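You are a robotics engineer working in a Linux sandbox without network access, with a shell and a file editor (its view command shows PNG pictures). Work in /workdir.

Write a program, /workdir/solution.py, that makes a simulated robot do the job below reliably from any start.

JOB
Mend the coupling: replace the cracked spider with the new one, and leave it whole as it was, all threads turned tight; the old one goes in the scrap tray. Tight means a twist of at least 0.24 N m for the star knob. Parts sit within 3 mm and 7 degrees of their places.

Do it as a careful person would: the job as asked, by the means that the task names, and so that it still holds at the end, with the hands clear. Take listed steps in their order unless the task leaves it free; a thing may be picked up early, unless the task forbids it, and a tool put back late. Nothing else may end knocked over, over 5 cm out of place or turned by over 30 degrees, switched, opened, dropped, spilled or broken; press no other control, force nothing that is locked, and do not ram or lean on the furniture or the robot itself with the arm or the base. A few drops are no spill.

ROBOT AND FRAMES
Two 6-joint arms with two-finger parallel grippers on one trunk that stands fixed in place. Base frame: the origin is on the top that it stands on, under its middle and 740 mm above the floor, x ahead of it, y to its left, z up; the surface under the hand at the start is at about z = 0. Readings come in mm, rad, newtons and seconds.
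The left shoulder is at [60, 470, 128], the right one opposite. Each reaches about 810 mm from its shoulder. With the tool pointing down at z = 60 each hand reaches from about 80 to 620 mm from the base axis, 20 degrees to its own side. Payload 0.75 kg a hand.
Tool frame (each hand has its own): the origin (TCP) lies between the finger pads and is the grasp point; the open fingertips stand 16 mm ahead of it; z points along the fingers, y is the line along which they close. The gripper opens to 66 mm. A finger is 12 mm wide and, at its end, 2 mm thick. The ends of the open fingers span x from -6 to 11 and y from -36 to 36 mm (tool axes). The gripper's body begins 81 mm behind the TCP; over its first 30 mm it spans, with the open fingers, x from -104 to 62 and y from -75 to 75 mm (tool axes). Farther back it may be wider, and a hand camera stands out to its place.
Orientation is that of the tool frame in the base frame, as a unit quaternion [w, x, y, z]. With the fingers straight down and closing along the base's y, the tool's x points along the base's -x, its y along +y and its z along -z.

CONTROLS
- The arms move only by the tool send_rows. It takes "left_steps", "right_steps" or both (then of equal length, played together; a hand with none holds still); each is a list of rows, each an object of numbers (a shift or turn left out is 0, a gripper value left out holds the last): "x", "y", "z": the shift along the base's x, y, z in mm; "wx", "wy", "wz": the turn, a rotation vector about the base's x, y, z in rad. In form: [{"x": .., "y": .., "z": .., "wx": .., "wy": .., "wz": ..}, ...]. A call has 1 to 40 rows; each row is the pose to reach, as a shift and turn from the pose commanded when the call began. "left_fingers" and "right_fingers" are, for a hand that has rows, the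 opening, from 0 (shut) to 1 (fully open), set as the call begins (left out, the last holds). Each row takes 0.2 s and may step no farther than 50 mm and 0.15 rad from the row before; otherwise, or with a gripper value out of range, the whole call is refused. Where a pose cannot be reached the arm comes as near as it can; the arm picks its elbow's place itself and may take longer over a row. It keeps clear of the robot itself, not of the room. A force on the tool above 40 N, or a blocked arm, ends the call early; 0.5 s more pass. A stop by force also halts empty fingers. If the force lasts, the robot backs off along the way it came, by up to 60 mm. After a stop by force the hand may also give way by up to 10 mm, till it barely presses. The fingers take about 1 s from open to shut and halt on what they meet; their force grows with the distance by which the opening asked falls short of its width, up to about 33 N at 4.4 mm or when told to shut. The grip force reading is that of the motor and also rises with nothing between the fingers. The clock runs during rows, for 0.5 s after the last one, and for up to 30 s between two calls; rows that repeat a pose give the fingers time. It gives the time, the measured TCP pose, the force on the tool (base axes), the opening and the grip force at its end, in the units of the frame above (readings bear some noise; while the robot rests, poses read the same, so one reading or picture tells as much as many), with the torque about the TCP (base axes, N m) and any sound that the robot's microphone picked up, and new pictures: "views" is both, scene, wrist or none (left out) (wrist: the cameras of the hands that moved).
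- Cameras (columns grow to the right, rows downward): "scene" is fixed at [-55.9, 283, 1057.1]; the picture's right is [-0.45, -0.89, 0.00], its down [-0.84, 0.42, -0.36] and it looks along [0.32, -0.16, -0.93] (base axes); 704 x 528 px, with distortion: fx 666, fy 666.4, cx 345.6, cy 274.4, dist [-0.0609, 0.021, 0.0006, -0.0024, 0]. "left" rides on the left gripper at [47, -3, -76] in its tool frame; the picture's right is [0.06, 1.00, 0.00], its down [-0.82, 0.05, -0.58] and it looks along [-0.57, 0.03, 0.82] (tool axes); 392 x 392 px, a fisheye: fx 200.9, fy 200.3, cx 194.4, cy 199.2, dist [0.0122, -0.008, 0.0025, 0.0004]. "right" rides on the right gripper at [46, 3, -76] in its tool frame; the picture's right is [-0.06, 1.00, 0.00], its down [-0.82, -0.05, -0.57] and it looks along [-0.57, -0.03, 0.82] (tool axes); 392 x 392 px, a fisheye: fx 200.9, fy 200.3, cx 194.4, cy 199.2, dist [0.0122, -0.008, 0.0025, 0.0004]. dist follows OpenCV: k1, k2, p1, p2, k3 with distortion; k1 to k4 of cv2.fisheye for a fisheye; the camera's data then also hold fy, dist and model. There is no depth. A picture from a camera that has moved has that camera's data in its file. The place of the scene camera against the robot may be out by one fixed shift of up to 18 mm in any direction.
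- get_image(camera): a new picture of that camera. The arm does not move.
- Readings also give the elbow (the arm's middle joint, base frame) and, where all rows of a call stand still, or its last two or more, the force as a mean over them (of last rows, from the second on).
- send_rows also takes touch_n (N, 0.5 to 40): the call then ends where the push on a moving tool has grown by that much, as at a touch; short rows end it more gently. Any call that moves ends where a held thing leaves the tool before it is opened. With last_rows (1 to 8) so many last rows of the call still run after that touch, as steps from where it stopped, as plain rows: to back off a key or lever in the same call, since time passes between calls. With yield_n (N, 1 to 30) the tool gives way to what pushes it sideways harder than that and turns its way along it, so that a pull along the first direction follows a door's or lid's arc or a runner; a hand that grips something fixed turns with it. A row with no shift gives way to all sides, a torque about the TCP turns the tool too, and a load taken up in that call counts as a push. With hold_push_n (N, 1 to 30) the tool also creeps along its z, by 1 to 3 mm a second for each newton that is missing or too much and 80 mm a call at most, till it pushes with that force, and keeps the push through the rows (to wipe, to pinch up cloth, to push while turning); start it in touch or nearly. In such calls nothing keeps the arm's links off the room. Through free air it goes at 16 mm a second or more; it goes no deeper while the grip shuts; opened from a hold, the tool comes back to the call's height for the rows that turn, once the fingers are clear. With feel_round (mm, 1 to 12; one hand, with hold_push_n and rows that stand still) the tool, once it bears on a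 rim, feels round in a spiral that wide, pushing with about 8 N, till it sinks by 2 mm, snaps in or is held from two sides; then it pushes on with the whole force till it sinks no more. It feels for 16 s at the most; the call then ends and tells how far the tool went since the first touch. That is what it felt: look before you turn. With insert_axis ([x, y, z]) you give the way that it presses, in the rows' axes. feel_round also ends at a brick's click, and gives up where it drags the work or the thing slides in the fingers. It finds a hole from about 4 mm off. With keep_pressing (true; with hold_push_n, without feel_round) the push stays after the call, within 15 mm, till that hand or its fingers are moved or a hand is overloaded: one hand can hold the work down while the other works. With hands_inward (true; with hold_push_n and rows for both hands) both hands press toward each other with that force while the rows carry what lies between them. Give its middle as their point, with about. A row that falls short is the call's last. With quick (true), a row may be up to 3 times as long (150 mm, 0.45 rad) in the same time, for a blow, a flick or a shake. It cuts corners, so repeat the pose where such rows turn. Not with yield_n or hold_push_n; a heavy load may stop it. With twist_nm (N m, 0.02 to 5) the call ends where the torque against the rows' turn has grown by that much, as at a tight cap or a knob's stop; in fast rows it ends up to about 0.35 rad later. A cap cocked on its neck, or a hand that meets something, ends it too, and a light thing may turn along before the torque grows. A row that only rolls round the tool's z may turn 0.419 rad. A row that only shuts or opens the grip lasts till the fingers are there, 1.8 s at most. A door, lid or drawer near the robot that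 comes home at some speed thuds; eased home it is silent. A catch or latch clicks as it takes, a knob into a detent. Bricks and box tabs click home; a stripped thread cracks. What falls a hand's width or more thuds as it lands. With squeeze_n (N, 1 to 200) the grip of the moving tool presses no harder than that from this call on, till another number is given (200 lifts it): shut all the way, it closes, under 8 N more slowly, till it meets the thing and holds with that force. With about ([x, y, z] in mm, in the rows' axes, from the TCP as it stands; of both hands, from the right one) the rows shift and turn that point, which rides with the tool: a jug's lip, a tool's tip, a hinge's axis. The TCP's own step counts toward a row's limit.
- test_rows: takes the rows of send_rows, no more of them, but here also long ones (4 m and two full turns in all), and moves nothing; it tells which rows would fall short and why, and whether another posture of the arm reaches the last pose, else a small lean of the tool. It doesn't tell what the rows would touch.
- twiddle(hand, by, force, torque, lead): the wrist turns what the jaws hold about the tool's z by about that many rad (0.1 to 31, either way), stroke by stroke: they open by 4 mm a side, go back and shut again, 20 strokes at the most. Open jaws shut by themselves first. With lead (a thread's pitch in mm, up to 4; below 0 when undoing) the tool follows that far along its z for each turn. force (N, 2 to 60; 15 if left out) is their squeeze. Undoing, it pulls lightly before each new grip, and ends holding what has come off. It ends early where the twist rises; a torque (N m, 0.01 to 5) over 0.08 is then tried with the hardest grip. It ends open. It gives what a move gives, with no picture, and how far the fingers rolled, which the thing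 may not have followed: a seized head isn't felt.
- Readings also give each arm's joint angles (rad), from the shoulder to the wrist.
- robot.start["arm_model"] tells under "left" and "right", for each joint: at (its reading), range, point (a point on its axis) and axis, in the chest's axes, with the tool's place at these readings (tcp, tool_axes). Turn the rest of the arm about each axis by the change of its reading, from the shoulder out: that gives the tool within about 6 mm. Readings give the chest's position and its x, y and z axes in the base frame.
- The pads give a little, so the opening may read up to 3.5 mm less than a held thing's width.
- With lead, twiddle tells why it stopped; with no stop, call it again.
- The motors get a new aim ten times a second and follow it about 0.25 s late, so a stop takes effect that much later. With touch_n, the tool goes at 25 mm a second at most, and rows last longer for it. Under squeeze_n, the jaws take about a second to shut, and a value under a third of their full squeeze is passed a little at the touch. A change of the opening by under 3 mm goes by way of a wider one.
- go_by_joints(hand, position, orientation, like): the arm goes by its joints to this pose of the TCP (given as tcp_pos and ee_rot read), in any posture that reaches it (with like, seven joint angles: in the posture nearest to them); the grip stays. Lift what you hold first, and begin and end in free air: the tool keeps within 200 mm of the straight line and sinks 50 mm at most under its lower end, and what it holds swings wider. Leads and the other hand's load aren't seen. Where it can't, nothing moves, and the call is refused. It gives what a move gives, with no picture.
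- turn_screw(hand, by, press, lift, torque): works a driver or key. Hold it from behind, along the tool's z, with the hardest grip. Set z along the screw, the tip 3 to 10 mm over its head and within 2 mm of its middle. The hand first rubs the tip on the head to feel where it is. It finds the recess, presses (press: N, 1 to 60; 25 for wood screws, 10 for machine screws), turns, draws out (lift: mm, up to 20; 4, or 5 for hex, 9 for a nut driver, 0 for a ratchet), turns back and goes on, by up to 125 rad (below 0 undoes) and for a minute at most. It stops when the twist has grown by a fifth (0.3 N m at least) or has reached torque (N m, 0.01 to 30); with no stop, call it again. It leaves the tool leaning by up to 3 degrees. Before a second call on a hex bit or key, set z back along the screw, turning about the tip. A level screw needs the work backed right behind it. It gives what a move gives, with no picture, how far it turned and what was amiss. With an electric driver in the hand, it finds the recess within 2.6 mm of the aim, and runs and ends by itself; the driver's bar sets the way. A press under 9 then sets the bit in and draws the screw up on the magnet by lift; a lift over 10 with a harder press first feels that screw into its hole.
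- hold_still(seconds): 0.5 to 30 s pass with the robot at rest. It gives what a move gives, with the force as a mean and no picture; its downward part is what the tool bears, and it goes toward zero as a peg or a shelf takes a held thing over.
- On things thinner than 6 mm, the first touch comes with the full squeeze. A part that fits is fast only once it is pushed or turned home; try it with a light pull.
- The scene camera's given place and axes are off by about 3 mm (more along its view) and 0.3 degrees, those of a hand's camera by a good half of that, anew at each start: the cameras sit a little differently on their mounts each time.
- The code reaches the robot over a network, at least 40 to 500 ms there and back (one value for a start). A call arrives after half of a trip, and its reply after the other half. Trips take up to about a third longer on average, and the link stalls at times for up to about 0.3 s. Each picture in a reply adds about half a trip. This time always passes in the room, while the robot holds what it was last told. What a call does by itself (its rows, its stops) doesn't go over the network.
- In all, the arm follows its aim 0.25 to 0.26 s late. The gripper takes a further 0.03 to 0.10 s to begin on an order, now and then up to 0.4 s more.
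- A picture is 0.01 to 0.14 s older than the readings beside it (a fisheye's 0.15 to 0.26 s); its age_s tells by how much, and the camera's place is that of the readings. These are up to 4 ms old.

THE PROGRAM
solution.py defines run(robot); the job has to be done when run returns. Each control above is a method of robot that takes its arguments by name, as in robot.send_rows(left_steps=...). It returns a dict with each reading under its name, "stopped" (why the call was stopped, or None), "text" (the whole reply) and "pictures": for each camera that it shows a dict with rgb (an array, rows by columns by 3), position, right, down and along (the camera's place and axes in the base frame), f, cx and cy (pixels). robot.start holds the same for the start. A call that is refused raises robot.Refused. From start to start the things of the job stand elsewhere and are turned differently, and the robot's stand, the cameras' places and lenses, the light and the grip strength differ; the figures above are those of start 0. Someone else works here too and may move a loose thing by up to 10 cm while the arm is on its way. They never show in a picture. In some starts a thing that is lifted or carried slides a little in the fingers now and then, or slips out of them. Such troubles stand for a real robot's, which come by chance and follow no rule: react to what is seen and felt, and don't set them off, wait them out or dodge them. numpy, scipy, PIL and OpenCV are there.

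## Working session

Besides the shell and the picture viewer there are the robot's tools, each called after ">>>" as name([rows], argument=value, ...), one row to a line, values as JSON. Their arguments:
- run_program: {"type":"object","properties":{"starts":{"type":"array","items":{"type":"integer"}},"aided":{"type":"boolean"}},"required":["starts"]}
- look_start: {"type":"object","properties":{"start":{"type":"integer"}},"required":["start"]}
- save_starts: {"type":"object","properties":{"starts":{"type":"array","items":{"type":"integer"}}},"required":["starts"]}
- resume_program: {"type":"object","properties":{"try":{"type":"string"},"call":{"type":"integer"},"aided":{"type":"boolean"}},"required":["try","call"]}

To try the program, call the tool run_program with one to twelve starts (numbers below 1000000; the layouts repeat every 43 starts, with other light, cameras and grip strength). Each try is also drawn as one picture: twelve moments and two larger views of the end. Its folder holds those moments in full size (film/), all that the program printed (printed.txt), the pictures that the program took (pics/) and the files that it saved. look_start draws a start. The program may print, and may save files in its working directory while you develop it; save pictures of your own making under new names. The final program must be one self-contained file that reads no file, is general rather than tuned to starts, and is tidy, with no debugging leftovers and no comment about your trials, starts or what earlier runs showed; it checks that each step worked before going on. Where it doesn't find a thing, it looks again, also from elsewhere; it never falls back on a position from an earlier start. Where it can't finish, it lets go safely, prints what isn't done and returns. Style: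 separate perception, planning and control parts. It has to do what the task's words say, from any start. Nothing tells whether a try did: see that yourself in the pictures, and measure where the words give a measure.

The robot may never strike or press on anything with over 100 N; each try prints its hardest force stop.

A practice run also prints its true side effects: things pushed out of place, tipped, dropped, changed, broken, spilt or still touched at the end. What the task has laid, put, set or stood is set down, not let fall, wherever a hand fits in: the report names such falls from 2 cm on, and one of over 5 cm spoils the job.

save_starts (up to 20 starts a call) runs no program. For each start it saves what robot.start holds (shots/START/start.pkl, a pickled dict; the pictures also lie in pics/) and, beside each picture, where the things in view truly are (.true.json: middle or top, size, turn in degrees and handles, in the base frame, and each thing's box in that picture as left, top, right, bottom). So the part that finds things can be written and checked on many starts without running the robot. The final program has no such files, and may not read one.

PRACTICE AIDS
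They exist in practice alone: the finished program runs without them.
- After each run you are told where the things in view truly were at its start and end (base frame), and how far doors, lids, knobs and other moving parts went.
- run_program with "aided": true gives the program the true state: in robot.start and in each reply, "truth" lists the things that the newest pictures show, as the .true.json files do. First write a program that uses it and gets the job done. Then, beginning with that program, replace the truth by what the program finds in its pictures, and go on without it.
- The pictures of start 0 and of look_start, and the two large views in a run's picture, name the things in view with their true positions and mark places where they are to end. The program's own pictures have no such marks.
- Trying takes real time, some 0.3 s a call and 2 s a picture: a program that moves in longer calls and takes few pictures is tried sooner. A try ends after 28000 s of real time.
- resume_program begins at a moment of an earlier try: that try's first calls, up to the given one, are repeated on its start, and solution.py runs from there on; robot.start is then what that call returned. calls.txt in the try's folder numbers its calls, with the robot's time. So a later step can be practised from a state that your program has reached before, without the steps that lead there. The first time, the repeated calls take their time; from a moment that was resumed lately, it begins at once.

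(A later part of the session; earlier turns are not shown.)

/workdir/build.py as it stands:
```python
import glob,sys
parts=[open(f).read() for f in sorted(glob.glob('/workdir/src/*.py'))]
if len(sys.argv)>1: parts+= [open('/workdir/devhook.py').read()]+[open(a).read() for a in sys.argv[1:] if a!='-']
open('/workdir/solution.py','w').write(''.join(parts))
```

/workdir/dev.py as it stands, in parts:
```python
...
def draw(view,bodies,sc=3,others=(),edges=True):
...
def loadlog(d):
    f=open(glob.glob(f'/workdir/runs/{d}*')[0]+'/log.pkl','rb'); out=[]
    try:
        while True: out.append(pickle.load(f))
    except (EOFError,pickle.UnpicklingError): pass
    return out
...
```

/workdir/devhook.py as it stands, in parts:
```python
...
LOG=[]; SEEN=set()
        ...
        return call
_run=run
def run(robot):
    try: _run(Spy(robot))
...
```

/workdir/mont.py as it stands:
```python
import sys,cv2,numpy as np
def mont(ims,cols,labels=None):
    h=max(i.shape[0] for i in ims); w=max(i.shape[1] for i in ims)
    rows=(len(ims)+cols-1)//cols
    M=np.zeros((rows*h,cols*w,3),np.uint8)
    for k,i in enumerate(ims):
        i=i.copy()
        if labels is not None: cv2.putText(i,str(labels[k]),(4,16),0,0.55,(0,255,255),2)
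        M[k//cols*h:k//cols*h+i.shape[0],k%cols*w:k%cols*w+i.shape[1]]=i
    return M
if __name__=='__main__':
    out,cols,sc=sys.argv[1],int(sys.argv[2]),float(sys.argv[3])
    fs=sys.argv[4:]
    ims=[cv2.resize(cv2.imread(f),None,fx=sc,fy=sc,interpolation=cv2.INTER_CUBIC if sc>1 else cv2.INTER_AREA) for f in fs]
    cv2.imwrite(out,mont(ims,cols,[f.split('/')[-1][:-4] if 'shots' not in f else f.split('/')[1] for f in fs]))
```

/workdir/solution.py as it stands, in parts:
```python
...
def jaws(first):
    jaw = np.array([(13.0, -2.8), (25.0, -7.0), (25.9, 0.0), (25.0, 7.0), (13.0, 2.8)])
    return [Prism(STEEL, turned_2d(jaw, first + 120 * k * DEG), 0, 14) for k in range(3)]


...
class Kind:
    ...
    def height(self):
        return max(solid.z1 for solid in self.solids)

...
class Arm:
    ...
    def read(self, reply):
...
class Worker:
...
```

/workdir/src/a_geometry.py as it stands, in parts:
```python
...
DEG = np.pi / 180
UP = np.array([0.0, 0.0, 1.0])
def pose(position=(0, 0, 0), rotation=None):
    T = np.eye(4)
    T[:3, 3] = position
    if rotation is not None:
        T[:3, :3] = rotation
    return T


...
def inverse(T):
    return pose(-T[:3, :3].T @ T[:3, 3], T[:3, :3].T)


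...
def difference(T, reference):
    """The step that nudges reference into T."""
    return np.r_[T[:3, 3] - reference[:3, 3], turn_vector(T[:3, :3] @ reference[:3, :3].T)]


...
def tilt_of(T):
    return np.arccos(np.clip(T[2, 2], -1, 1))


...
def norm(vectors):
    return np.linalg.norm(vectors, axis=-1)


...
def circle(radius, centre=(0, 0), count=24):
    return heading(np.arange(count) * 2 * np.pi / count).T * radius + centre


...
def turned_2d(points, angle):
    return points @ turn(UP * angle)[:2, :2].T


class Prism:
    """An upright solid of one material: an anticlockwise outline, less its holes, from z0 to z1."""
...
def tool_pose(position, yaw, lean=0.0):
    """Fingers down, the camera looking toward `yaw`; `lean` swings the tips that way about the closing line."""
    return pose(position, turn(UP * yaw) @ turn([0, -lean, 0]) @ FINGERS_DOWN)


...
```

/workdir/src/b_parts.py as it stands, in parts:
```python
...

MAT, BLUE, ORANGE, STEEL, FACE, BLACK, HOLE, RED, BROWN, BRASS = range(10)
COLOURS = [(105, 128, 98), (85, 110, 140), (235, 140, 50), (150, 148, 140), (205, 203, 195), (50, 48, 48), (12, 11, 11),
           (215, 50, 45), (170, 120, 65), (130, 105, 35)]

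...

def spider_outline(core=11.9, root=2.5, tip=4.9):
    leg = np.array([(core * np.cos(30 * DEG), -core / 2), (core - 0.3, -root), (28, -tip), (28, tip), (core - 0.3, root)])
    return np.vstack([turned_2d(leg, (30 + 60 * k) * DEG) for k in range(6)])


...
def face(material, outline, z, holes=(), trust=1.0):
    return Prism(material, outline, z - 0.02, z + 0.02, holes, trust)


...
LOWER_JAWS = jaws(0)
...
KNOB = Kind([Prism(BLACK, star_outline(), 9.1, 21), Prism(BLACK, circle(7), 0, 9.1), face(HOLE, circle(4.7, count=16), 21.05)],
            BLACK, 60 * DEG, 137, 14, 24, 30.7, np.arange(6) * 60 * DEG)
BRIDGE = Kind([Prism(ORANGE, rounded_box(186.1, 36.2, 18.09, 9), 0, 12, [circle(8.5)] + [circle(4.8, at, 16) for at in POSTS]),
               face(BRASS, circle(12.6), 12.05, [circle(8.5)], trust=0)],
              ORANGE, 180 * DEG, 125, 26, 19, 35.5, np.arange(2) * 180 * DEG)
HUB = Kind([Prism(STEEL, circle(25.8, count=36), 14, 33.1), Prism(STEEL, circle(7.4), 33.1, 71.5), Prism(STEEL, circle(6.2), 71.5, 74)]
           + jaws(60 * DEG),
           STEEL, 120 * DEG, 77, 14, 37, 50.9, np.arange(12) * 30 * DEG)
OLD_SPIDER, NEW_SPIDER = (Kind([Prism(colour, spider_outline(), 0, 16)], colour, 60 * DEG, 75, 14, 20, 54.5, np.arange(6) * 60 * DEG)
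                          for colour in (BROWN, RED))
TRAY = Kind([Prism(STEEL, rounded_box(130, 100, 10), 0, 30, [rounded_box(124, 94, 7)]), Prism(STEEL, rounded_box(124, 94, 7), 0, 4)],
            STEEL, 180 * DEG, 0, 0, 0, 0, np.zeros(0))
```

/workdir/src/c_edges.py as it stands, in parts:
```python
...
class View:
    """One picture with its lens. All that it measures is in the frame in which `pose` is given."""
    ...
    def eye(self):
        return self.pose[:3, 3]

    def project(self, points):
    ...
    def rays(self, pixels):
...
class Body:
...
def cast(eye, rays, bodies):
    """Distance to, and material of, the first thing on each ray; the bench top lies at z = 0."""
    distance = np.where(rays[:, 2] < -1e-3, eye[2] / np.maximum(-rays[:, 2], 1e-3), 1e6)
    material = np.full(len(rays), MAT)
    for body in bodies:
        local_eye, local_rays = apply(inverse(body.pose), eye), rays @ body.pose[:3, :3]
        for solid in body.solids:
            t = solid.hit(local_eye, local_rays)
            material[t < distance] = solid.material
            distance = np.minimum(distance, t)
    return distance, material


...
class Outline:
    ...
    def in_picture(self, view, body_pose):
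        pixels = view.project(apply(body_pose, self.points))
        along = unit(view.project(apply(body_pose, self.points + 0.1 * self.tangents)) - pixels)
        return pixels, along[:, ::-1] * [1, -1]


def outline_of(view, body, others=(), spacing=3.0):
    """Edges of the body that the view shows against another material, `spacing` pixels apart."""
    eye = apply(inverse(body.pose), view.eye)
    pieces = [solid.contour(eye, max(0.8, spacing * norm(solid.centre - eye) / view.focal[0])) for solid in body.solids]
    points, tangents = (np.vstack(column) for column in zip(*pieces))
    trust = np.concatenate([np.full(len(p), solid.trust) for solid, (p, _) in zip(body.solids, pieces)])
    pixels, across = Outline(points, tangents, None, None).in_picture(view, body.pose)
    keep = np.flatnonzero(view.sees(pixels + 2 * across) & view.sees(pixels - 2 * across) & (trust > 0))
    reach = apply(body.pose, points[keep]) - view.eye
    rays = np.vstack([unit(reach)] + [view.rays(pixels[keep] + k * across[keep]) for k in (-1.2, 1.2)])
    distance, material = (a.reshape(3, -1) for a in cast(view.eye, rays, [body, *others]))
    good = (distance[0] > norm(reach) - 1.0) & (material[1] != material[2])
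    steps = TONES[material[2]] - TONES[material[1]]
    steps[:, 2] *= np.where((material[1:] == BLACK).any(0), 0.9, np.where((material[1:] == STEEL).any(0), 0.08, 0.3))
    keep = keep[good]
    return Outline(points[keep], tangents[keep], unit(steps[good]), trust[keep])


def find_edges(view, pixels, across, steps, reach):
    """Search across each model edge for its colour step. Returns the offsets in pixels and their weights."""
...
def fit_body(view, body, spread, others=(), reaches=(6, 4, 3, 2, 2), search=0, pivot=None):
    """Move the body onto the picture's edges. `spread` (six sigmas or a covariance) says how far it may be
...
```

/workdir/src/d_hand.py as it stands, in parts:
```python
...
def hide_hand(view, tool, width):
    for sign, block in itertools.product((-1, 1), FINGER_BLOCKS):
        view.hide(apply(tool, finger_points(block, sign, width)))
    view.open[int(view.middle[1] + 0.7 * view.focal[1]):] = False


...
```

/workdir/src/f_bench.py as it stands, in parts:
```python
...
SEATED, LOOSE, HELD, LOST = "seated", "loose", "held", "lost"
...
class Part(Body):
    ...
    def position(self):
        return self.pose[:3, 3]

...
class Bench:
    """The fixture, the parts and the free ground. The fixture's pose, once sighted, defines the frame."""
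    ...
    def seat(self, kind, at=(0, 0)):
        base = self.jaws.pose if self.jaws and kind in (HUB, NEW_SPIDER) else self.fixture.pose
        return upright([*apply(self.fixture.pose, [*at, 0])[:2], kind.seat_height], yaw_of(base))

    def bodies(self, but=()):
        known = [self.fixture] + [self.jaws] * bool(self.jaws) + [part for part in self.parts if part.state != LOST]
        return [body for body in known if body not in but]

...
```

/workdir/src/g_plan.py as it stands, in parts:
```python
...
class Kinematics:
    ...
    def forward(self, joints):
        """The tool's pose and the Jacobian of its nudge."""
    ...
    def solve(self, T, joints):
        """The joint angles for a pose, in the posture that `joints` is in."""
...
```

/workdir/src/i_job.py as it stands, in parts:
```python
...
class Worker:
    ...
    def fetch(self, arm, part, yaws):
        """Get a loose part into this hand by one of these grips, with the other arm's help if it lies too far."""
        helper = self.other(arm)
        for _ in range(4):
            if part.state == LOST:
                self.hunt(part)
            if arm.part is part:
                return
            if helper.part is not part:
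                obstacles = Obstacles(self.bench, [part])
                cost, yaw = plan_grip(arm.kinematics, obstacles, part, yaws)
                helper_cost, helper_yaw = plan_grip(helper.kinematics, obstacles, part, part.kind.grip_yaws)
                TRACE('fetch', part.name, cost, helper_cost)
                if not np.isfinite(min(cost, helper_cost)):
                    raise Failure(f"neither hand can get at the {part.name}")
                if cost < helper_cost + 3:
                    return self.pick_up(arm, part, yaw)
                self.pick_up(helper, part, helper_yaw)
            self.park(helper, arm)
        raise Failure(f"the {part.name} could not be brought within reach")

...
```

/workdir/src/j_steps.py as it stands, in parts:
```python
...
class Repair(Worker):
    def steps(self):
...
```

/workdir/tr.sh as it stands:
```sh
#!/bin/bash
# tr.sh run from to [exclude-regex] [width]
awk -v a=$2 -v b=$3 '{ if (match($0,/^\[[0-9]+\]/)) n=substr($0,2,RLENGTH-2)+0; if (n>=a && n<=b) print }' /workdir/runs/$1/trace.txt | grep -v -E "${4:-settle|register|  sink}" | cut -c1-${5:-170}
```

```bash
cd /workdir && cat > t8.py <<'E'
from dev import *
L=loadlog('013_start3'); s=L[0]
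K=Kinematics(s['arm_model']['right'],pose(s["chest position"], np.array(s["chest axes"]).T))
q=np.array(L[239][2]['right_joint angles'])[K.moving]; print(q,K.forward(q)[0][:3,3],K.span,K.shoulder)
for p in ([257,-77,130],[257,-77,112],[250,-55,130]):
  for yaw in (90,112,130):
    G=tool_pose(p,yaw*DEG); j=K.solve(G,q); print(p,yaw,j,difference(K.forward(j)[0],G))
for i in (240,242): print([np.array(list(r.values())).round(1).tolist() for r in L[i][1]['right_steps']][-3:])
E
python3 t8.py; ./tr.sh 013_start3 236 244 "TRUTH" 170
```

```text
[ 1.03  1.1   0.44 -0.04  1.7  -0.93] [363.3   18.51  24.11] 605.9392326171866 [  60.29 -469.88  128.  ]
[257, -77, 130] 90 [ 1.11  0.31  1.49 -0.    1.35 -0.47] [-0. -0. -0.  0. -0.  0.]
[257, -77, 130] 112 [ 1.11  0.31  1.49 -0.    1.35 -0.85] [-0. -0. -0.  0. -0.  0.]
[257, -77, 130] 130 [ 1.11  0.31  1.49 -0.    1.35 -1.16] [-0. -0. -0.  0. -0.  0.]
[257, -77, 112] 90 [ 1.11  0.32  1.53 -0.    1.29 -0.47] [-0. -0. -0.  0. -0.  0.]
[257, -77, 112] 112 [ 1.11  0.32  1.53 -0.    1.29 -0.85] [-0. -0. -0.  0. -0.  0.]
[257, -77, 112] 130 [ 1.11  0.32  1.53 -0.    1.29 -1.16] [-0. -0. -0.  0. -0.  0.]
[250, -55, 130] 90 [ 1.14  0.36  1.4  -0.    1.38 -0.43] [-0. -0. -0.  0. -0.  0.]
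[250, -55, 130] 112 [ 1.14  0.36  1.4  -0.    1.38 -0.81] [-0. -0. -0.  0. -0.  0.]
[250, -55, 130] 130 [ 1.14  0.36  1.4  -0.    1.38 -1.13] [-0. -0. -0.  0. -0.  0.]
[[-99.4, -74.2, 96.9, -0.0, -0.0, -0.3], [-111.8, -83.4, 104.8, -0.0, -0.0, -0.4], [-111.9, -84.0, 104.7, -0.0, -0.0, -0.4]]
[[-0.8, -1.2, -24.5, -0.0, 0.0, 0.0], [-0.9, -1.4, -26.0, -0.0, -0.0, 0.0], [-0.9, -1.4, -26.0, -0.0, -0.0, 0.0]]
[236] register 35 0.88 3.55 [-0.83 -0.12 -0.22 -0.29  0.1  -0.22]
[236] match new spider 130 0.87 [370.96   7.41  -2.24] -7.46 1.47
[236] at grip [2.11 3.68 1.11] [ 1.02 -0.69 -0.03]
[237] clasp new spider 54.2 [ -8.2 -15.8   3.9]
[238] lifted new spider [ -3.02  -4.54 -12.47] [-5.  -8.9 -3.6]
[239] register 37 0.9 3.69 [-1.13 -0.66  0.12 -0.14  0.05 -0.09]
[239] grip new spider 169 167 0.84 [-3.11 -0.11 18.76] [2.24 1.14] 120.17 54.2
[239] route [368.    -0.24  24.41] [257.   -76.96 129.87] 10 129.87 0.0
[241] register 56 0.93 4.03 [-0.13  2.48  0.56  0.09 -0.05 -0.2 ]
[241] grip new spider 162 160 0.8 [-3.1  -0.08 18.77] [2.31 1.11] 120.24 54.2
[242] settle [-110.56  -74.49   77.88] [ -0.06  -0.61 -22.73] [0. 0. 0. 0. 0. 0.]
[243] settle [-86.26 -76.39  72.1 ] [ -0.86  -2.23 -22.02] [ 35.   -35.    35.    35.     4.03  35.  ]
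[244] settle [-86.14 -76.09  69.43] [ -0.86  -2.07 -22.03] [ 35.   -35.    35.    35.     6.05  35.  ]
```

```bash
cd /workdir && python3 - <<'E'
import pickle
from dev import *
L=loadlog('013_start3')
for i in (216,240): print([l for l in L[i][2]['text'].split('\n') if 'reach' in l], L[i][2]['stopped'], [k for k in L[i][2] if k not in L[217][2]])
E
X="settle|register|  sink|route"; ./tr.sh 013_start9 255 270 "$X" 130; echo; ./tr.sh 013_start1 273 305 "$X" 130; grep "TRUTH upper" runs/013_start1/trace.txt | awk -F'[][]' '$2<275' | tail -2;  echo; ./tr.sh 013_start5 299 310 "$X" 130;  grep "TRUTH upper" runs/013_start5/trace.txt | awk -F'[][]' '$2<299' | tail -2
```

```text
['right hand out of reach, approached as far as the arm can: row 11 (row 11: the arm is stretched; short by 5.0 mm and 0.0 rad)'] None ['right hand out of reach, approached as far as the arm can']
['right hand out of reach, approached as far as the arm can: row 2 (row 2: the arm is stretched; short by 27.0 mm and 0.0 rad)'] None ['right hand out of reach, approached as far as the arm can']
[255]    TRUTH new spider (155.0, 21.0, 14.0) -89.0 3 [5.0, 24.0]
[256]    TRUTH new spider (155.0, 19.0, 12.0) -89.0 3 [3.0, 22.0]
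[257]    TRUTH new spider (155.0, 19.0, 10.0) -89.0 3 [0.0, 20.0]
[258]    TRUTH new spider (155.0, 19.0, 9.0) -89.0 3 [0.0, 19.0]
[259]    TRUTH new spider (154.0, 18.0, 10.0) -89.0 3 [1.0, 20.0]
[260]    TRUTH new spider (154.0, 18.0, 8.0) -88.0 0 [0.0, 16.0]
[262] match new spider 86 0.8 [163.38  13.7   -3.68] -90.07 0.16
[262] fetch new spider 0.09 0.08
[264]    TRUTH new spider (134.0, 69.0, 8.0) -86.0 0 [0.0, 16.0]
[265] match new spider 11 0.1 [168.53  17.38  -3.49] -97.87 0.21
[265] match new spider 79 0.93 [143.78  67.28  -1.27] 33.44 0.29
[265] MISHAP the new spider has been moved
[267] fetch new spider 0.51 0.61
[269] match new spider 111 0.97 [143.56  66.68  -2.48] -87.38 0.6

[273] match new spider 94 0.74 [245.98  28.29  72.79] -92.03 0.26
[273] seated new spider 2.32 [ 0.   -0.5  -2.21]
[273] STEP fit the upper hub 612.4 542.3
[273] fetch upper hub 0.07 inf
[275] match upper hub 70 0.62 [180.4  266.28   3.43] -59.95 0.84
[278] match upper hub 82 0.56 [180.2  265.52   2.13] -59.95 0.92
[280] match upper hub 89 0.48 [180.04 265.02   1.56] -59.96 1.06
[280] match upper hub 91 0.5 [180.2  264.72   1.29] -3.53 1.07
[280] match upper hub 8 0.15 [261.29 128.26   0.48] 0.95 0.08
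[280] match upper hub 0 0.0 [369.05 147.93   0.04] -0.0 0.0
[280] MISHAP the upper hub has been moved
[283] fetch upper hub 0.33 inf
[285] match upper hub 68 0.6 [180.33 263.97   0.81] -1.79 1.09
[287] match upper hub 88 0.62 [180.21 263.25   0.08] -2.42 1.5
[291] match upper hub 88 0.48 [180.22 262.71   0.33] -5.3 1.46
[291] match upper hub 91 0.48 [180.31 262.34   0.29] 4.23 1.11
[291] MISHAP the upper hub is not where it was
[293] HUNT upper hub
[294] match upper hub 86 0.46 [180.38 262.52   0.25] 5.15 1.0
[294] match upper hub 4 0.06 [ 50.64 138.73   1.14] 0.3 0.06
[296] match upper hub 46 1.0 [180.91 268.11   1.42] 6.97 0.24
[296] match upper hub 16 0.5 [272.08 114.52   0.15] -1.46 0.16
[296] match upper hub 6 0.19 [206.77 -34.42  -0.02] -0.52 0.01
[296] fetch upper hub 0.47 inf
[298] match upper hub 86 0.77 [179.46 265.98   3.01] 8.24 0.2
[300] match upper hub 92 0.63 [180.01 265.34   2.  ] 11.13 0.29
[302] match upper hub 106 0.59 [179.48 265.37   1.59] 15.77 0.6
[302] at grip [-0.57 -0.51 -0.29] [0.22 0.03 4.55]
[303] clasp upper hub 50.7 [-1.6  2.8  2.8]
[304]    TRUTH upper hub (171.0, 282.0, 59.0) -56.0 0 [22.0, 96.0]
[304] lifted upper hub [-0.2  -0.59  2.78] [ 0.3 -1.1 -8.6]
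[305]    TRUTH upper hub (172.0, 282.0, 60.0) -56.0 0 [23.0, 97.0]
[305] grip upper hub 67 77 0.51 [ 0.57 -0.09 37.21] [-0.69 -0.69] -4.69 50.7
[180]    TRUTH upper hub (171.0, 282.0, 40.0) -56.0 0 [3.0, 77.0]
[181]    TRUTH upper hub (172.0, 283.0, 37.0) -56.0 0 [0.0, 74.0]

[299] match new spider 95 0.75 [313.55  98.88  72.79] -90.73 0.33
[299] seated new spider 2.31 [ 0.35 -0.26 -2.21]
[299] STEP fit the upper hub 664.0 600.2
[299] fetch upper hub 0.06 inf
[301] match upper hub 61 0.55 [122.23 139.42   1.46] -60.27 0.69
[304] match upper hub 65 0.46 [122.7  138.08  -0.89] -60.28 0.66
[304] match upper hub 76 0.56 [123.47 136.99  -2.33] 3.17 0.79
[304] MISHAP the upper hub has been moved
[307] fetch upper hub 0.36 inf
[309] match upper hub 83 0.73 [121.5  138.42   1.39] -118.03 0.16
[213]    TRUTH upper hub (104.0, 137.0, 37.0) -58.0 1 [0.0, 75.0]
[214]    TRUTH upper hub (105.0, 137.0, 37.0) -58.0 0 [0.0, 74.0]
```

```bash
cd /workdir && grep -h CPU runs/013_*/trace.txt | tr '\n' ' '; python3 - <<'E'
s=open('devhook.py').read()
s=s.replace('''_run=run
''','''_look=Worker.look; LOOKS=open('looks.pkl','wb')
def look(self,arm,*a,**k):
    v=_look(self,arm,*a,**k); b=self.bench
    pickle.dump(dict(call=len(LOG),side=arm.side,view=v.pose,tool=arm.tool,width=arm.width,joints=arm.joints,reading=arm.reading,held=arm.part.name if arm.part else None,grip=arm.grip,fixture=b.fixture.pose,jaws=b.jaws.pose if b.jaws else None,parts={p.name:(p.state,p.pose) for p in b.parts},ground=b.ground.height.astype(np.uint16) if len(LOG)%10==0 else None),LOOKS); LOOKS.flush()
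    return v
Worker.look=look
_run=run
''')
open('devhook.py','w').write(s)
E
python3 build.py - && cp solution.py bak/sol013.py && cat > replay.py <<'E'
import sys,os,pickle,runpy,shutil
run,sol=sys.argv[1],os.path.abspath(sys.argv[2]); d='/workdir/runs/'+run; f=open(d+'/log.pkl','rb'); L=[]
try:
    while True: L.append(pickle.load(f))
except Exception: pass
tmp='/tmp/rp_'+run; os.makedirs(tmp,exist_ok=True); os.chdir(tmp)
class R:
    start=L[0]; Refused=KeyError; i=0
    def __getattr__(s,n):
        def call(**k):
            R.i+=1; assert L[R.i][0]==n,(R.i,n); return L[R.i][2]
        return call
runpy.run_path(sol)['run'](R()); shutil.copy('looks.pkl',d); os.remove('log.pkl')
E
export OMP_NUM_THREADS=1 OPENBLAS_NUM_THREADS=1; ls runs | grep 013_ | xargs -P2 -I{} sh -c 'python3 replay.py {} bak/sol013.py > /dev/null 2>&1'; ls -la runs/013_*/looks.pkl | awk '{print $5}' | tr '\n' ' '; df -h /workdir | tail -1; du -sh runs
```

```text
[223] CPU 17.31 [368] CPU 24.7 [525] CPU 26.42 [451] CPU 23.7 [194] CPU 16.62 [400] CPU 23.23 [345] CPU 21.85 [422] CPU 25.22 [197] CPU 15.62 [345] CPU 22.38 [495] CPU 25.29 [507] CPU 25.16 376832 1259651 1075172 2254413 558713 541355 927576 1065898 261975 833188 1471270 778226 /dev/vda        252G  2.5G   79G   4% /
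974M	runs
```

```bash
cd /workdir && cat >> dev.py <<'E'
KINDS={'left star knob':KNOB,'right star knob':KNOB,'bridge':BRIDGE,'upper hub':HUB,'cracked spider':OLD_SPIDER,'new spider':NEW_SPIDER,'scrap tray':TRAY}
def loadlooks(run):
    L=loadlog(run+'/..' if False else run) if False else None
    d='/workdir/runs/'+run; out=[]; L=[]
    for name,dst in (('log.pkl',L),('looks.pkl',out)):
        f=open(d+'/'+name,'rb')
        try:
            while True: dst.append(pickle.load(f))
        except (EOFError,pickle.UnpicklingError): pass
    for k in out: r=L[k['call']][2]; k['pic']=r['pictures'][k['side']]; k['truth']=r.get('truth'); k['run']=run
    return out
def scene_of(k):
    v=View(k['pic']); v.pose=k['view']; hide_hand(v,k['tool'],k['width'])
    b=Bench(k['fixture'])
    if k['jaws'] is not None: b.jaws=Body(LOWER_JAWS,k['jaws'])
    for p in b.parts: p.state,p.pose=k['parts'][p.name]
    return v,b,{p.name:p for p in b.parts}
def crop(im,v,point,size,sc=3):
    x,y=(v.project(point)[0]*sc).astype(int); im=cv2.copyMakeBorder(im,size,size,size,size,cv2.BORDER_CONSTANT); return im[y+size//2:y+size//2+size,x+size//2:x+size//2+size]
E
cat > t9.py <<'E'
from dev import *
ims=[];labs=[]
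for run,calls in (('013_start1',(275,280,296)),('013_start5',(301,304,309))):
  for k in loadlooks(run):
    if k['call'] in calls:
        v,b,P=scene_of(k); p=P['upper hub']; p.state=LOOSE
        f=fit_body(v,p,[6,6,2,DEG,DEG,.5*DEG],b.bodies([p]),search=8); p.pose=f.pose
        ims.append(crop(draw(v,[p],3,b.bodies([p])),v,p.position+UP*35,520)); labs.append(f"{k['call']} {f.count} {f.support:.2f}")
cv2.imwrite('v/a.png',mont(ims,3,labs))
E
python3 t9.py
```

```text
(no output)
```

View /workdir/v/a.png

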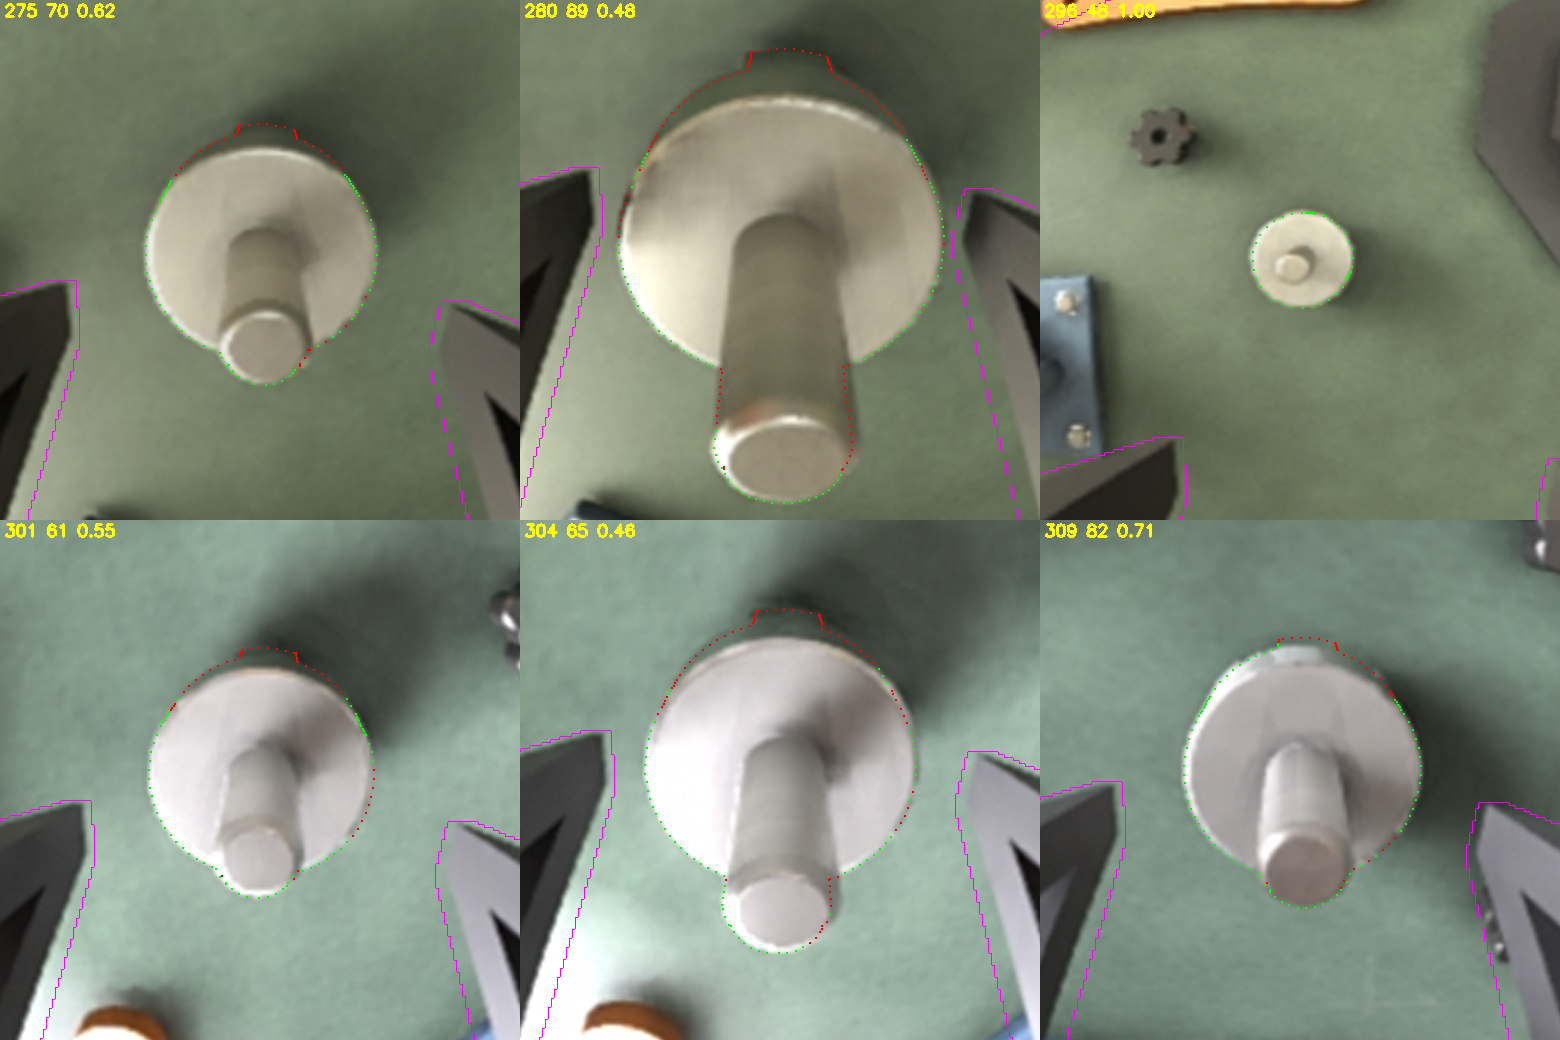

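```bash
cd /workdir && X="settle|register|  sink|route|spot"; ./tr.sh 013_start7 170 266 "$X" 130 | grep -E "hub|over" | awk '!/TRUTH/ || NR%3==0' | head -40; echo; ./tr.sh 013_start4 236 272 "$X" 130 | awk '!/TRUTH/ || NR%3==0'; grep " F \|jaws" runs/013_start4/trace.txt | cut -c1-100
```

```text
[170] match upper hub 105 0.65 [285.72 -56.27  77.04] -89.33 1.29
[171] clasp upper hub 51.0 [-4.3 -6.7  2.4]
[172]    TRUTH upper hub (295.0, -50.0, 135.0) -90.0 1 [97.0, 172.0]
[172] lifted upper hub [-0.19  0.15 -3.38] [ 0.7  0.7 -6.9]
[173] grip upper hub 101 106 0.75 [ 0.61 -0.15 35.4 ] [-1.   -0.05] -179.52 51.0
[174]    TRUTH upper hub (254.0, -245.0, 79.0) -180.0 1 [41.0, 117.0]
[175] grip upper hub 51 49 0.44 [ 0.54 -0.08 35.38] [-0.96 -0.1 ] -179.52 51.0
[177]    TRUTH upper hub (251.0, -247.0, 38.0) -180.0 1 [0.0, 75.0]
[182] match upper hub 92 0.81 [ 246.36 -254.02    1.53] -179.98 0.24
[207] STEP find the jaws of the lower hub 191.7 446.6
[229] over seat [-0.07 -0.03  0.65] [ 0.18  0.11 -0.17]
[242] STEP fit the upper hub 191.7 510.8
[242] fetch upper hub 0.13 inf
[244] match upper hub 84 0.71 [ 247.   -253.89    2.06] 180.0 0.5
[247] match upper hub 97 0.66 [ 247.   -253.85    1.48] 179.98 0.2
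[249] match upper hub 92 0.53 [ 247.24 -254.52    1.27] 179.96 0.52
[250] clasp upper hub 51.3 [-1.  -2.6  2.9]
[251] lifted upper hub [-0.13  1.16  1.22] [ 0.3  0.4 -8.6]
[252]    TRUTH upper hub (252.0, -246.0, 58.0) -180.0 0 [21.0, 95.0]
[252] grip upper hub 58 69 0.52 [-2.08 -1.35 38.12] [3.11 1.42] 179.95 51.3
[254] grip upper hub 43 112 0.77 [ 0.82 -0.12 39.23] [-1.17 -0.28] -179.72 51.3
[257]    TRUTH upper hub (293.0, -51.0, 131.0) -85.0 1 [93.0, 169.0]
[260]    TRUTH upper hub (294.0, -50.0, 132.0) -85.0 1 [94.0, 169.0]
[261] grip upper hub 91 94 0.68 [ 1.22  0.1  39.32] [-1.41 -0.38] -179.71 51.1
[261] over seat [0.46 0.12 0.49] [ 0.17  0.24 -0.14]
[264]    TRUTH upper hub (295.0, -49.0, 126.0) -86.0 1 [88.0, 164.0]
[265] offered upper hub 11.66
[265] MISHAP the upper hub did not go home

[236] jaws [(79, 0.77, np.float64(-4.0)), (76, 0.72, np.float64(4.3)), (63, 0.64, np.float64(27.2)), (47, 0.51, np.float64(41.3)),
[236] STEP fit the new spider 515.5 509.6
[236] fetch new spider 0.53 inf
[238] match new spider 108 0.98 [418.71  50.06  -1.27] -22.34 0.27
[242] match new spider 148 0.95 [418.81  50.1   -0.99] -22.28 0.61
[245] match new spider 149 0.88 [418.75  50.08  -0.93] -22.3 1.19
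[245] at grip [0.15 0.36 1.5 ] [0.15 0.11 0.06]
[246] clasp new spider 54.6 [-8.6  9.9 -0.1]
[247]    TRUTH new spider (420.0, 54.0, 27.0) 158.0 1 [18.0, 35.0]
[247] lifted new spider [ 0.22 -0.23 -1.06] [ 0.6 -0.6 -5.4]
[248] grip new spider 153 157 0.79 [-0.03  0.08 18.36] [ 1.66 -0.57] -56.05 54.6
[250] grip new spider 144 148 0.71 [-0.07  0.11 18.38] [ 1.69 -0.56] -56.01 54.6
[251]    TRUTH new spider (296.0, 101.0, 99.0) 146.0 2 [90.0, 108.0]
[254] grip new spider 143 144 0.71 [-0.15  0.13 18.38] [ 1.68 -0.58] -56.0 54.6
[254] over seat [-0.21  0.1   0.38] [-0.09  0.15  0.11]
[258]    TRUTH new spider (295.0, 100.0, 95.0) 147.0 1 [86.0, 104.0]
[259] offered new spider 9.83
[259] MISHAP the new spider did not go home
[262]    TRUTH new spider (294.0, 102.0, 118.0) 146.0 2 [109.0, 128.0]
[263] grip new spider 148 148 0.74 [-0.15  0.18 18.42] [ 1.69 -0.59] -55.98 54.6
[264]    TRUTH new spider (295.0, 102.0, 102.0) 146.0 2 [93.0, 111.0]
[266] grip new spider 141 144 0.7 [-0.18  0.16 18.4 ] [ 1.66 -0.59] -55.97 54.6
[266] over seat [-0.03 -0.23  0.13] [-0.17  0.01  0.21]
[269]    TRUTH new spider (295.0, 100.0, 96.0) 146.0 2 [87.0, 105.0]
[271] offered new spider 9.6
[271] MISHAP the new spider did not go home
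[22] F [293.16  97.03   0.  ] -90.29
[233] STEP find the jaws of the lower hub 456.2 504.0
[236] jaws [(79, 0.77, np.float64(-4.0)), (76, 0.72, np.float64(4.3)), (63, 0.64, np.float64(27.2)),
```

```bash
cd /workdir && python3 - <<'E'
import glob,json,collections
c=collections.Counter()
for f in glob.glob('shots/*/pics/*.true.json'):
    d=json.load(open(f)); d=d if isinstance(d,list) else d.get('things',d)
    for t in d:
        if t['name'] in('upper hub','cracked spider','bearing bridge') and 'centre' in t: c[t['name'],t['yaw']]+=1
print(c)
E
cat > t9.py <<'E'
from dev import *
import pickle
K=[k for s in range(12) for k in loadlooks(f'013_start{s}')]
for k in K: k['ground']=None
pickle.dump(K,open('/tmp/K013.pkl','wb')); print(len(K))
ims=[];labs=[]
sel=[k for k in K if k['parts']['new spider'][0]==LOOSE and k['held'] is None and norm(k['tool'][:3,3]-k['parts']['new spider'][1][:3,3])<25][::9][:3]+[k for k in K if k['parts']['cracked spider'][0]==SEATED and k['parts']['upper hub'][0]==LOOSE and k['held'] is None and norm(k['tool'][:3,3]-k['parts']['cracked spider'][1][:3,3])<25][::5][:3]
for i,k in enumerate(sel):
    v,b,P=scene_of(k); p=P['new spider' if i<3 else 'cracked spider']
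    f=fit_body(v,p,[6,6,2,DEG,DEG,5*DEG],b.bodies([p]),search=8); p.pose=f.pose
    ims.append(crop(draw(v,[p],4,b.bodies([p])),v,p.position+UP*10,520,4)); labs.append(f"{k['call']} {f.count} {f.support:.2f} {p.position[2]:.1f}")
cv2.imwrite('v/a.png',mont(ims,3,labs))
E
python3 t9.py
```

```text
Counter({('upper hub', -90.0): 138, ('bearing bridge', -90.0): 138, ('cracked spider', -90.0): 138})
735
```

View /workdir/v/a.png

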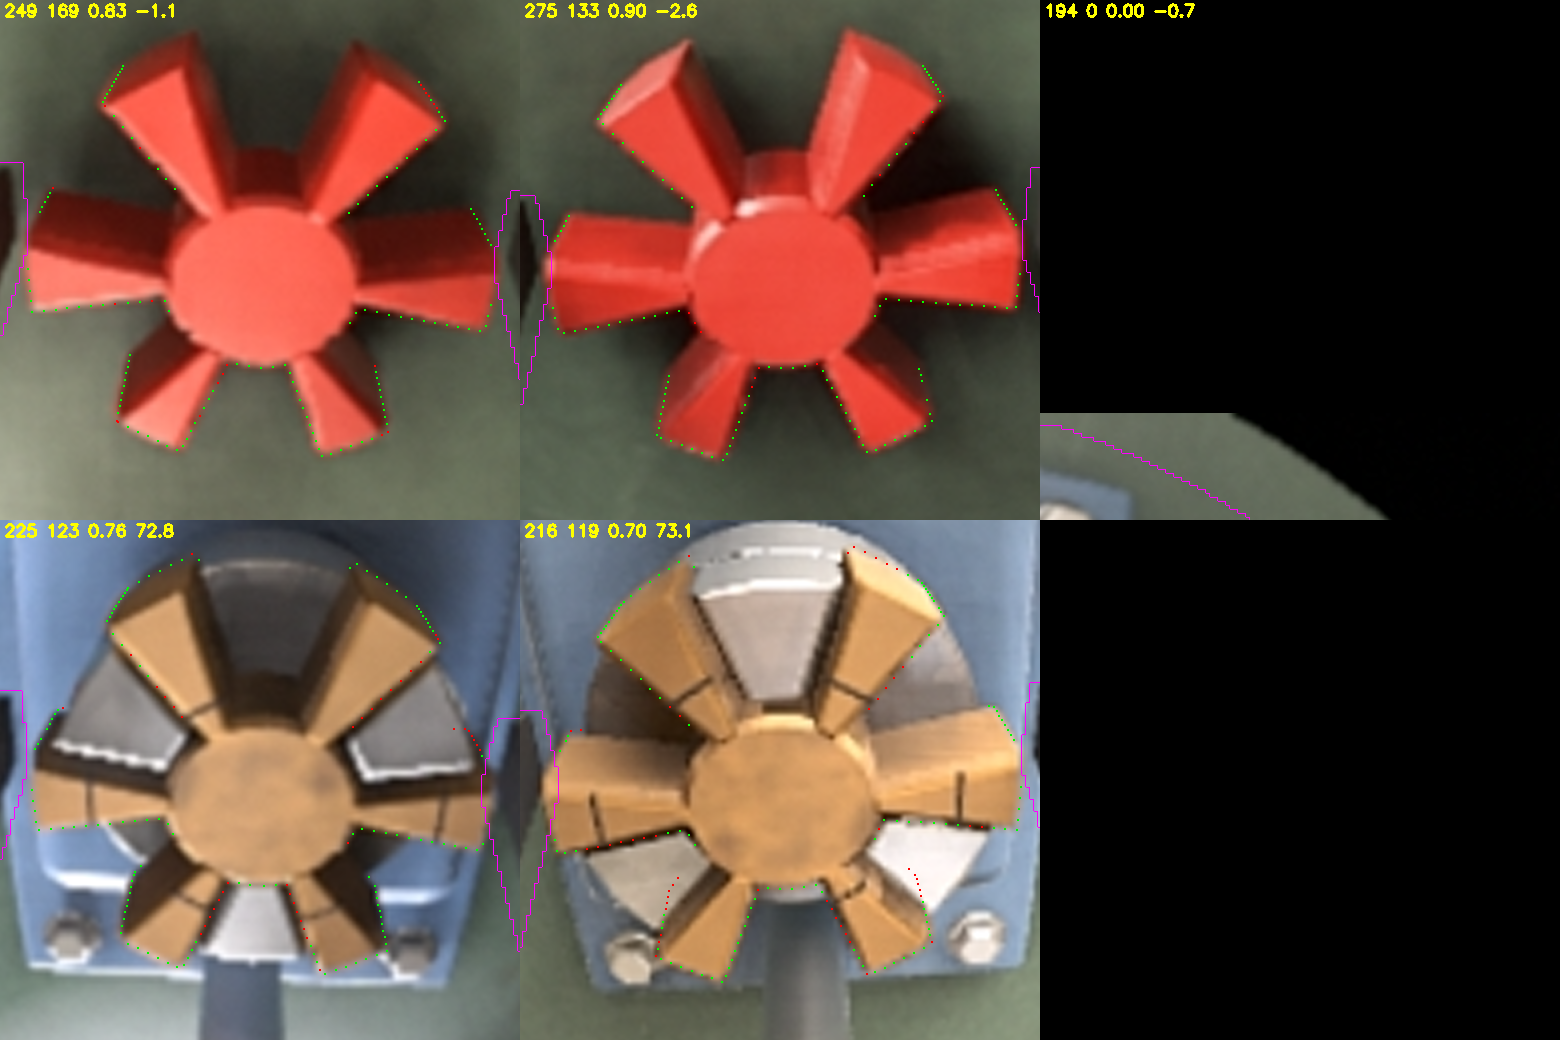

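```bash
cd /workdir && python3 - <<'E'
def sub(f,a,b):
    s=open(f).read(); assert s.count(a)==1,(f,a,s.count(a)); open(f,'w').write(s.replace(a,b))
sub('src/c_edges.py','''    """Distance to, and material of, the first thing on each ray; the bench top lies at z = 0."""
    distance = np.where(rays[:, 2] < -1e-3, eye[2] / np.maximum(-rays[:, 2], 1e-3), 1e6)
    material = np.full(len(rays), MAT)
''','''    """Distance to, and material of, the first body on each ray. Behind them all lies the mat."""
    distance, material = np.full(len(rays), np.inf), np.full(len(rays), MAT)
''')
E
cat > t10.py <<'E'
from dev import *
import pickle
from scipy.optimize import minimize
K=pickle.load(open('/tmp/K013.pkl','rb'))
def model(x,col=RED):
    R,a,root,core,h1,c,ct=x
    def outl(inset,tipin):
        leg=np.array([(core*np.cos(30*DEG),-core/2),(core-.3,-root+inset),((R-tipin)*np.cos(a*DEG),-R*np.sin(a*DEG)+inset),(R-tipin,0),((R-tipin)*np.cos(a*DEG),R*np.sin(a*DEG)-inset),(core-.3,root-inset)])
        return np.vstack([turned_2d(leg,(30+60*k)*DEG) for k in range(6)])
    return [Prism(col,outl(0,0),0,h1),Prism(col,outl(c,ct),h1,16)]
S=[]
for k in K:
    st,T=k['parts']['new spider']
    if st in(LOOSE,HELD) and norm(k['tool'][:3,3]-T[:3,3])<45 and T[2,3]<45 and 'start3' not in k['run']:
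        v,b,P=scene_of(k); p=P['new spider']; f=fit_body(v,Body(model([28,11,2.4,11.9,13,1,0]),T),[3,3,3,.03,.03,.1],search=5)
        if f.support>.7 and f.count>100: S.append([v,f.pose,st,k])
S=S[::max(1,len(S)//24)]; print(len(S))
def cost(x,show=False):
    m=model(x); tot=[]
    for s in S:
        v,T=s[:2]; f=fit_body(v,Body(m,T),[3,3,3,.03,.03,.1],reaches=(2,2)); o=outline_of(v,Body(m,f.pose),spacing=2); px,ac=o.in_picture(v,f.pose); off,w=find_edges(v,px,ac,o.steps,2)
        tot.append(np.average(np.minimum(off**2,1.5),weights=w))
        if show: print(s[2],f.count,round(f.support,2),f.pose[2,3].round(1),(inverse(s[3]['tool'])@f.pose)[:2,2]/DEG if s[2]==HELD else (tilt_of(f.pose)/DEG).round(1),end=' | '); s[1]=f.pose
    return np.mean(tot)
x=np.array([28,11,2.4,11.9,13,1,0.]); print(cost(x))
step=np.array([.0,.5,.3,.3,1,.4,.4])
for it in range(3):
    for i in range(1,7):
        d=np.eye(7)[i]*step[i]; a,b,c=cost(x-d),cost(x),cost(x+d); den=a-2*b+c
        x=x+d*(np.clip((a-c)/2/den,-1.5,1.5) if den>0 else np.sign(a-c))
    print(x,cost(x))
cost(x,True)
E
time python3 t10.py
```

```text
31
0.37905237943535136
[28.   10.84  2.03 11.7  14.    1.4   0.4 ] 0.2602298751188098
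[28.   10.66  1.96 11.62 15.26  1.58  0.47] 0.23277818613811713
[28.   10.38  1.79 11.6  15.17  1.76  0.66] 0.21706289484007724
loose 212 0.86 0.4 1.0 | loose 222 0.91 0.6 1.0 | held 205 0.97 23.0 [ 0.9  -0.15] | loose 232 0.95 1.0 0.6 | loose 225 0.92 0.7 0.8 | held 197 0.9 20.3 [ 0.72 -0.2 ] | loose 170 0.73 -1.2 0.8 | loose 192 0.78 -1.2 1.2 | held 196 0.92 19.4 [ 1.83 -0.82] | loose 215 0.87 -0.4 1.1 | loose 210 0.82 -0.4 1.2 | held 215 0.93 18.5 [1.17 0.93] | loose 226 0.89 1.0 0.8 | loose 226 0.88 0.8 1.4 | held 222 0.95 24.0 [ 1.14 -0.92] | loose 189 0.78 0.0 1.1 | loose 200 0.81 -0.5 1.7 | held 195 0.9 22.1 [ 1.23 -0.75] | loose 214 0.87 -0.8 1.4 | loose 214 0.87 -1.0 1.3 | held 211 0.97 16.0 [ 1.61 -0.59] | loose 194 0.8 0.8 0.8 | loose 199 0.78 0.2 0.8 | held 202 0.91 22.8 [ 0.48 -0.19] | loose 220 0.9 -1.5 1.5 | loose 213 0.87 -1.8 1.7 | held 204 0.95 17.0 [ 1.39 -0.32] | loose 220 0.91 0.2 0.8 | loose 228 0.91 -0.2 1.0 | held 214 0.95 23.5 [ 1.54 -0.23] | held 214 0.95 45.7 [ 1.57 -0.03] | 
real	0m38.865s
user	0m38.505s
sys	0m0.476s
```

```bash
cd /workdir && python3 - <<'E'
s=open('t10.py').read()
s=s.replace("return [Prism(col,outl(0,0),0,h1),Prism(col,outl(c,ct),h1,16)]","return [Prism(col,outl(0,0),0,c),Prism(col,outl(ct,0),c,h1)]")
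s=s.replace("[28,11,2.4,11.9,13,1,0]","[28,10.6,2,11.6,15.5,11,.5]").replace("[28,11,2.4,11.9,13,1,0.]","[28,10.6,2,11.6,15.5,11,.5]").replace("[.0,.5,.3,.3,1,.4,.4]","[.0,.4,.3,.3,.6,1.5,.3]").replace("range(3):","range(4):")
s=s.replace("if show: print(","if show and s[2]==HELD: print(")
open('t10.py','w').write(s)
E
python3 t10.py
```

```text
30
0.27658461426072484
[28.   10.69  1.91 11.52 14.6  12.5   0.05] 0.19125564370612874
[28.   10.5   1.87 11.76 14.36 14.    0.11] 0.16504987344182176
[28.   10.65  1.99 11.75 14.17 13.41  0.26] 0.16398974082669535
[28.   10.73  2.1  11.79 14.   12.63  0.25] 0.15514383094149
held 210 0.98 24.2 [0.49 0.15] | held 201 0.89 21.6 [0.32 0.14] | held 197 0.94 20.6 [ 1.5  -0.59] | held 214 0.96 19.7 [0.86 0.8 ] | held 217 0.93 25.3 [ 0.77 -0.64] | held 212 0.95 23.3 [ 1.07 -0.58] | held 214 0.98 17.2 [ 1.27 -0.61] | held 206 0.9 24.0 [-0.01 -0.09] | held 214 0.99 18.2 [ 0.93 -0.16] | held 221 0.98 24.7 [1.14 0.26] | held 218 0.97 46.8 [1.09 0.36] | 
```

```bash
cd /workdir && python3 - <<'E'
def sub(f,a,b):
    s=open(f).read(); assert s.count(a)==1,(f,a,s.count(a)); open(f,'w').write(s.replace(a,b))
f='src/b_parts.py'
sub(f,'''def spider_outline(core=11.9, root=2.5, tip=4.9):
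    leg = np.array([(core * np.cos(30 * DEG), -core / 2), (core - 0.3, -root), (28, -tip), (28, tip), (core - 0.3, root)])
''','''def spider_outline():
    leg = np.array([(10.2, -5.9), (11.5, -2.1), (27.5, -5.2), (28, 0), (27.5, 5.2), (11.5, 2.1)])
''')
sub(f,"spider_outline(), 0, 16)","spider_outline(), 1, 15)")
sub(f,"BROWN, BRASS = range(10)","BROWN, BRASS, MIRROR = range(11)")
sub(f,"(130, 105, 35)]","(130, 105, 35), (80, 92, 75)]")
sub('src/c_edges.py','''    steps[:, 2] *= np.where((material[1:] == BLACK).any(0), 0.9, np.where((material[1:] == STEEL).any(0), 0.08, 0.3))
''','''    steps[:, 2] *= np.select([(material[1:] == m).any(0) for m in (BLACK, MIRROR, STEEL)], [0.9, 0.6, 0.08], 0.3)
''')
E
cat > t11.py <<'E'
from dev import *
import pickle
K=pickle.load(open('/tmp/K013.pkl','rb'))
def model(x,ts=0.3):
    r,z,rs,zs,rt,zt=x
    return [Prism(MIRROR,circle(25.8,count=36),14,z-.1,trust=0),face(FACE,circle(r,count=36),z),Prism(STEEL,circle(rs),z,zs,trust=ts),face(FACE,circle(rt),zt)]+[Prism(MIRROR,j.outline,0,14,trust=0) for j in jaws(60*DEG)]
x=np.array([25.6,33.1,7.4,72,6.6,74]); S=[];S2=[]
for k in K:
    st,T=k['parts']['upper hub']
    if k['parts']['bridge'][0]!=SEATED and norm(k['tool'][:3,3]-T[:3,3])<95 and k['held'] in(None,'upper hub') and st!=LOST:
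        v,b,P=scene_of(k); p=P['upper hub']
        if st==SEATED: T=b.seat(HUB)
        if st==HELD and T[2,3]>45: continue
        o=b.bodies([p]); f=fit_body(v,Body(model(x),T),[3,3,3,.02,.02,.01],o,search=5); f0=fit_body(v,Body(HUB.solids,T),[3,3,3,.02,.02,.01],o,search=5)
        (S2 if st==SEATED else S).append([v,f.pose,st,k,o,f,f0,T])
for name,A in (('bench',S),('seated',S2)):
    print(name,len(A),'new support',np.percentile([s[5].support for s in A],[0,10,50]),'old',np.percentile([s[6].support for s in A],[0,10,50]))
for j in(5,6):
    E=np.array([np.r_[difference(s[j].pose,s[7])[:3],(inverse(s[3]['tool'])@s[j].pose)[:2,2]/DEG-(inverse(s[3]['tool'])@s[7])[:2,2]/DEG] for s in S2]); print('seated err',E.mean(0),E.std(0))
A=S[::max(1,len(S)//20)]+S2[::3]
def cost(x,show=False):
    m=model(x); tot=[]
    for s in A:
        v,T=s[:2]; f=fit_body(v,Body(m,s[7] if s[2]==SEATED else T),[.3,.3,.3,.005,.005,.01] if s[2]==SEATED else [3,3,3,.015,.015,.01],s[4],reaches=(3,2)); o=outline_of(v,Body(m,f.pose),s[4],spacing=2); px,ac=o.in_picture(v,f.pose); off,w=find_edges(v,px,ac,o.steps,2)
        tot.append(np.average(np.minimum(off**2,1.5),weights=w*o.trust))
    return np.mean(tot)
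step=np.array([.25,.6,.25,1,.25,.6]); print(cost(x))
for it in range(2):
    for i in range(6):
        d=np.eye(6)[i]*step[i]; a,b,c=cost(x-d),cost(x),cost(x+d); den=a-2*b+c
        x=x+d*(np.clip((a-c)/2/den,-1.5,1.5) if den>0 else np.sign(a-c))
    print(x,cost(x))
ims=[];labs=[]
for s in sorted(S,key=lambda s:s[5].support)[:4]+sorted(S2,key=lambda s:s[5].support)[:4]:
    p=Body(model(x),s[1]); f=fit_body(s[0],p,[3,3,3,.02,.02,.01],s[4]); p.pose=f.pose
    ims.append(crop(draw(s[0],[p],2,s[4]),s[0],p.pose[:3,3]+UP*42,380,2)); labs.append(f"{s[3]['run'][9:]} {s[3]['call']} {f.count} {f.support:.2f}")
cv2.imwrite('v/a.png',mont(ims,4,labs))
E
python3 t11.py
```

```text
bench 54 new support [0.36 0.4  0.58] old [0.35 0.45 0.62]
seated 37 new support [0.4  0.48 0.57] old [0.36 0.47 0.75]
seated err [ 0.23 -0.02  1.16  0.11 -0.24] [0.31 0.51 0.95 0.38 0.3 ]
seated err [ 0.17  0.35  0.67 -0.29 -0.29] [0.24 0.43 0.92 0.39 0.42]
0.41297366869793095
[25.67 32.99  7.55 71.06  6.51 74.19] 0.4099681717680044
[25.72 33.03  7.71 70.06  6.76 74.16] 0.40272265900174514
```

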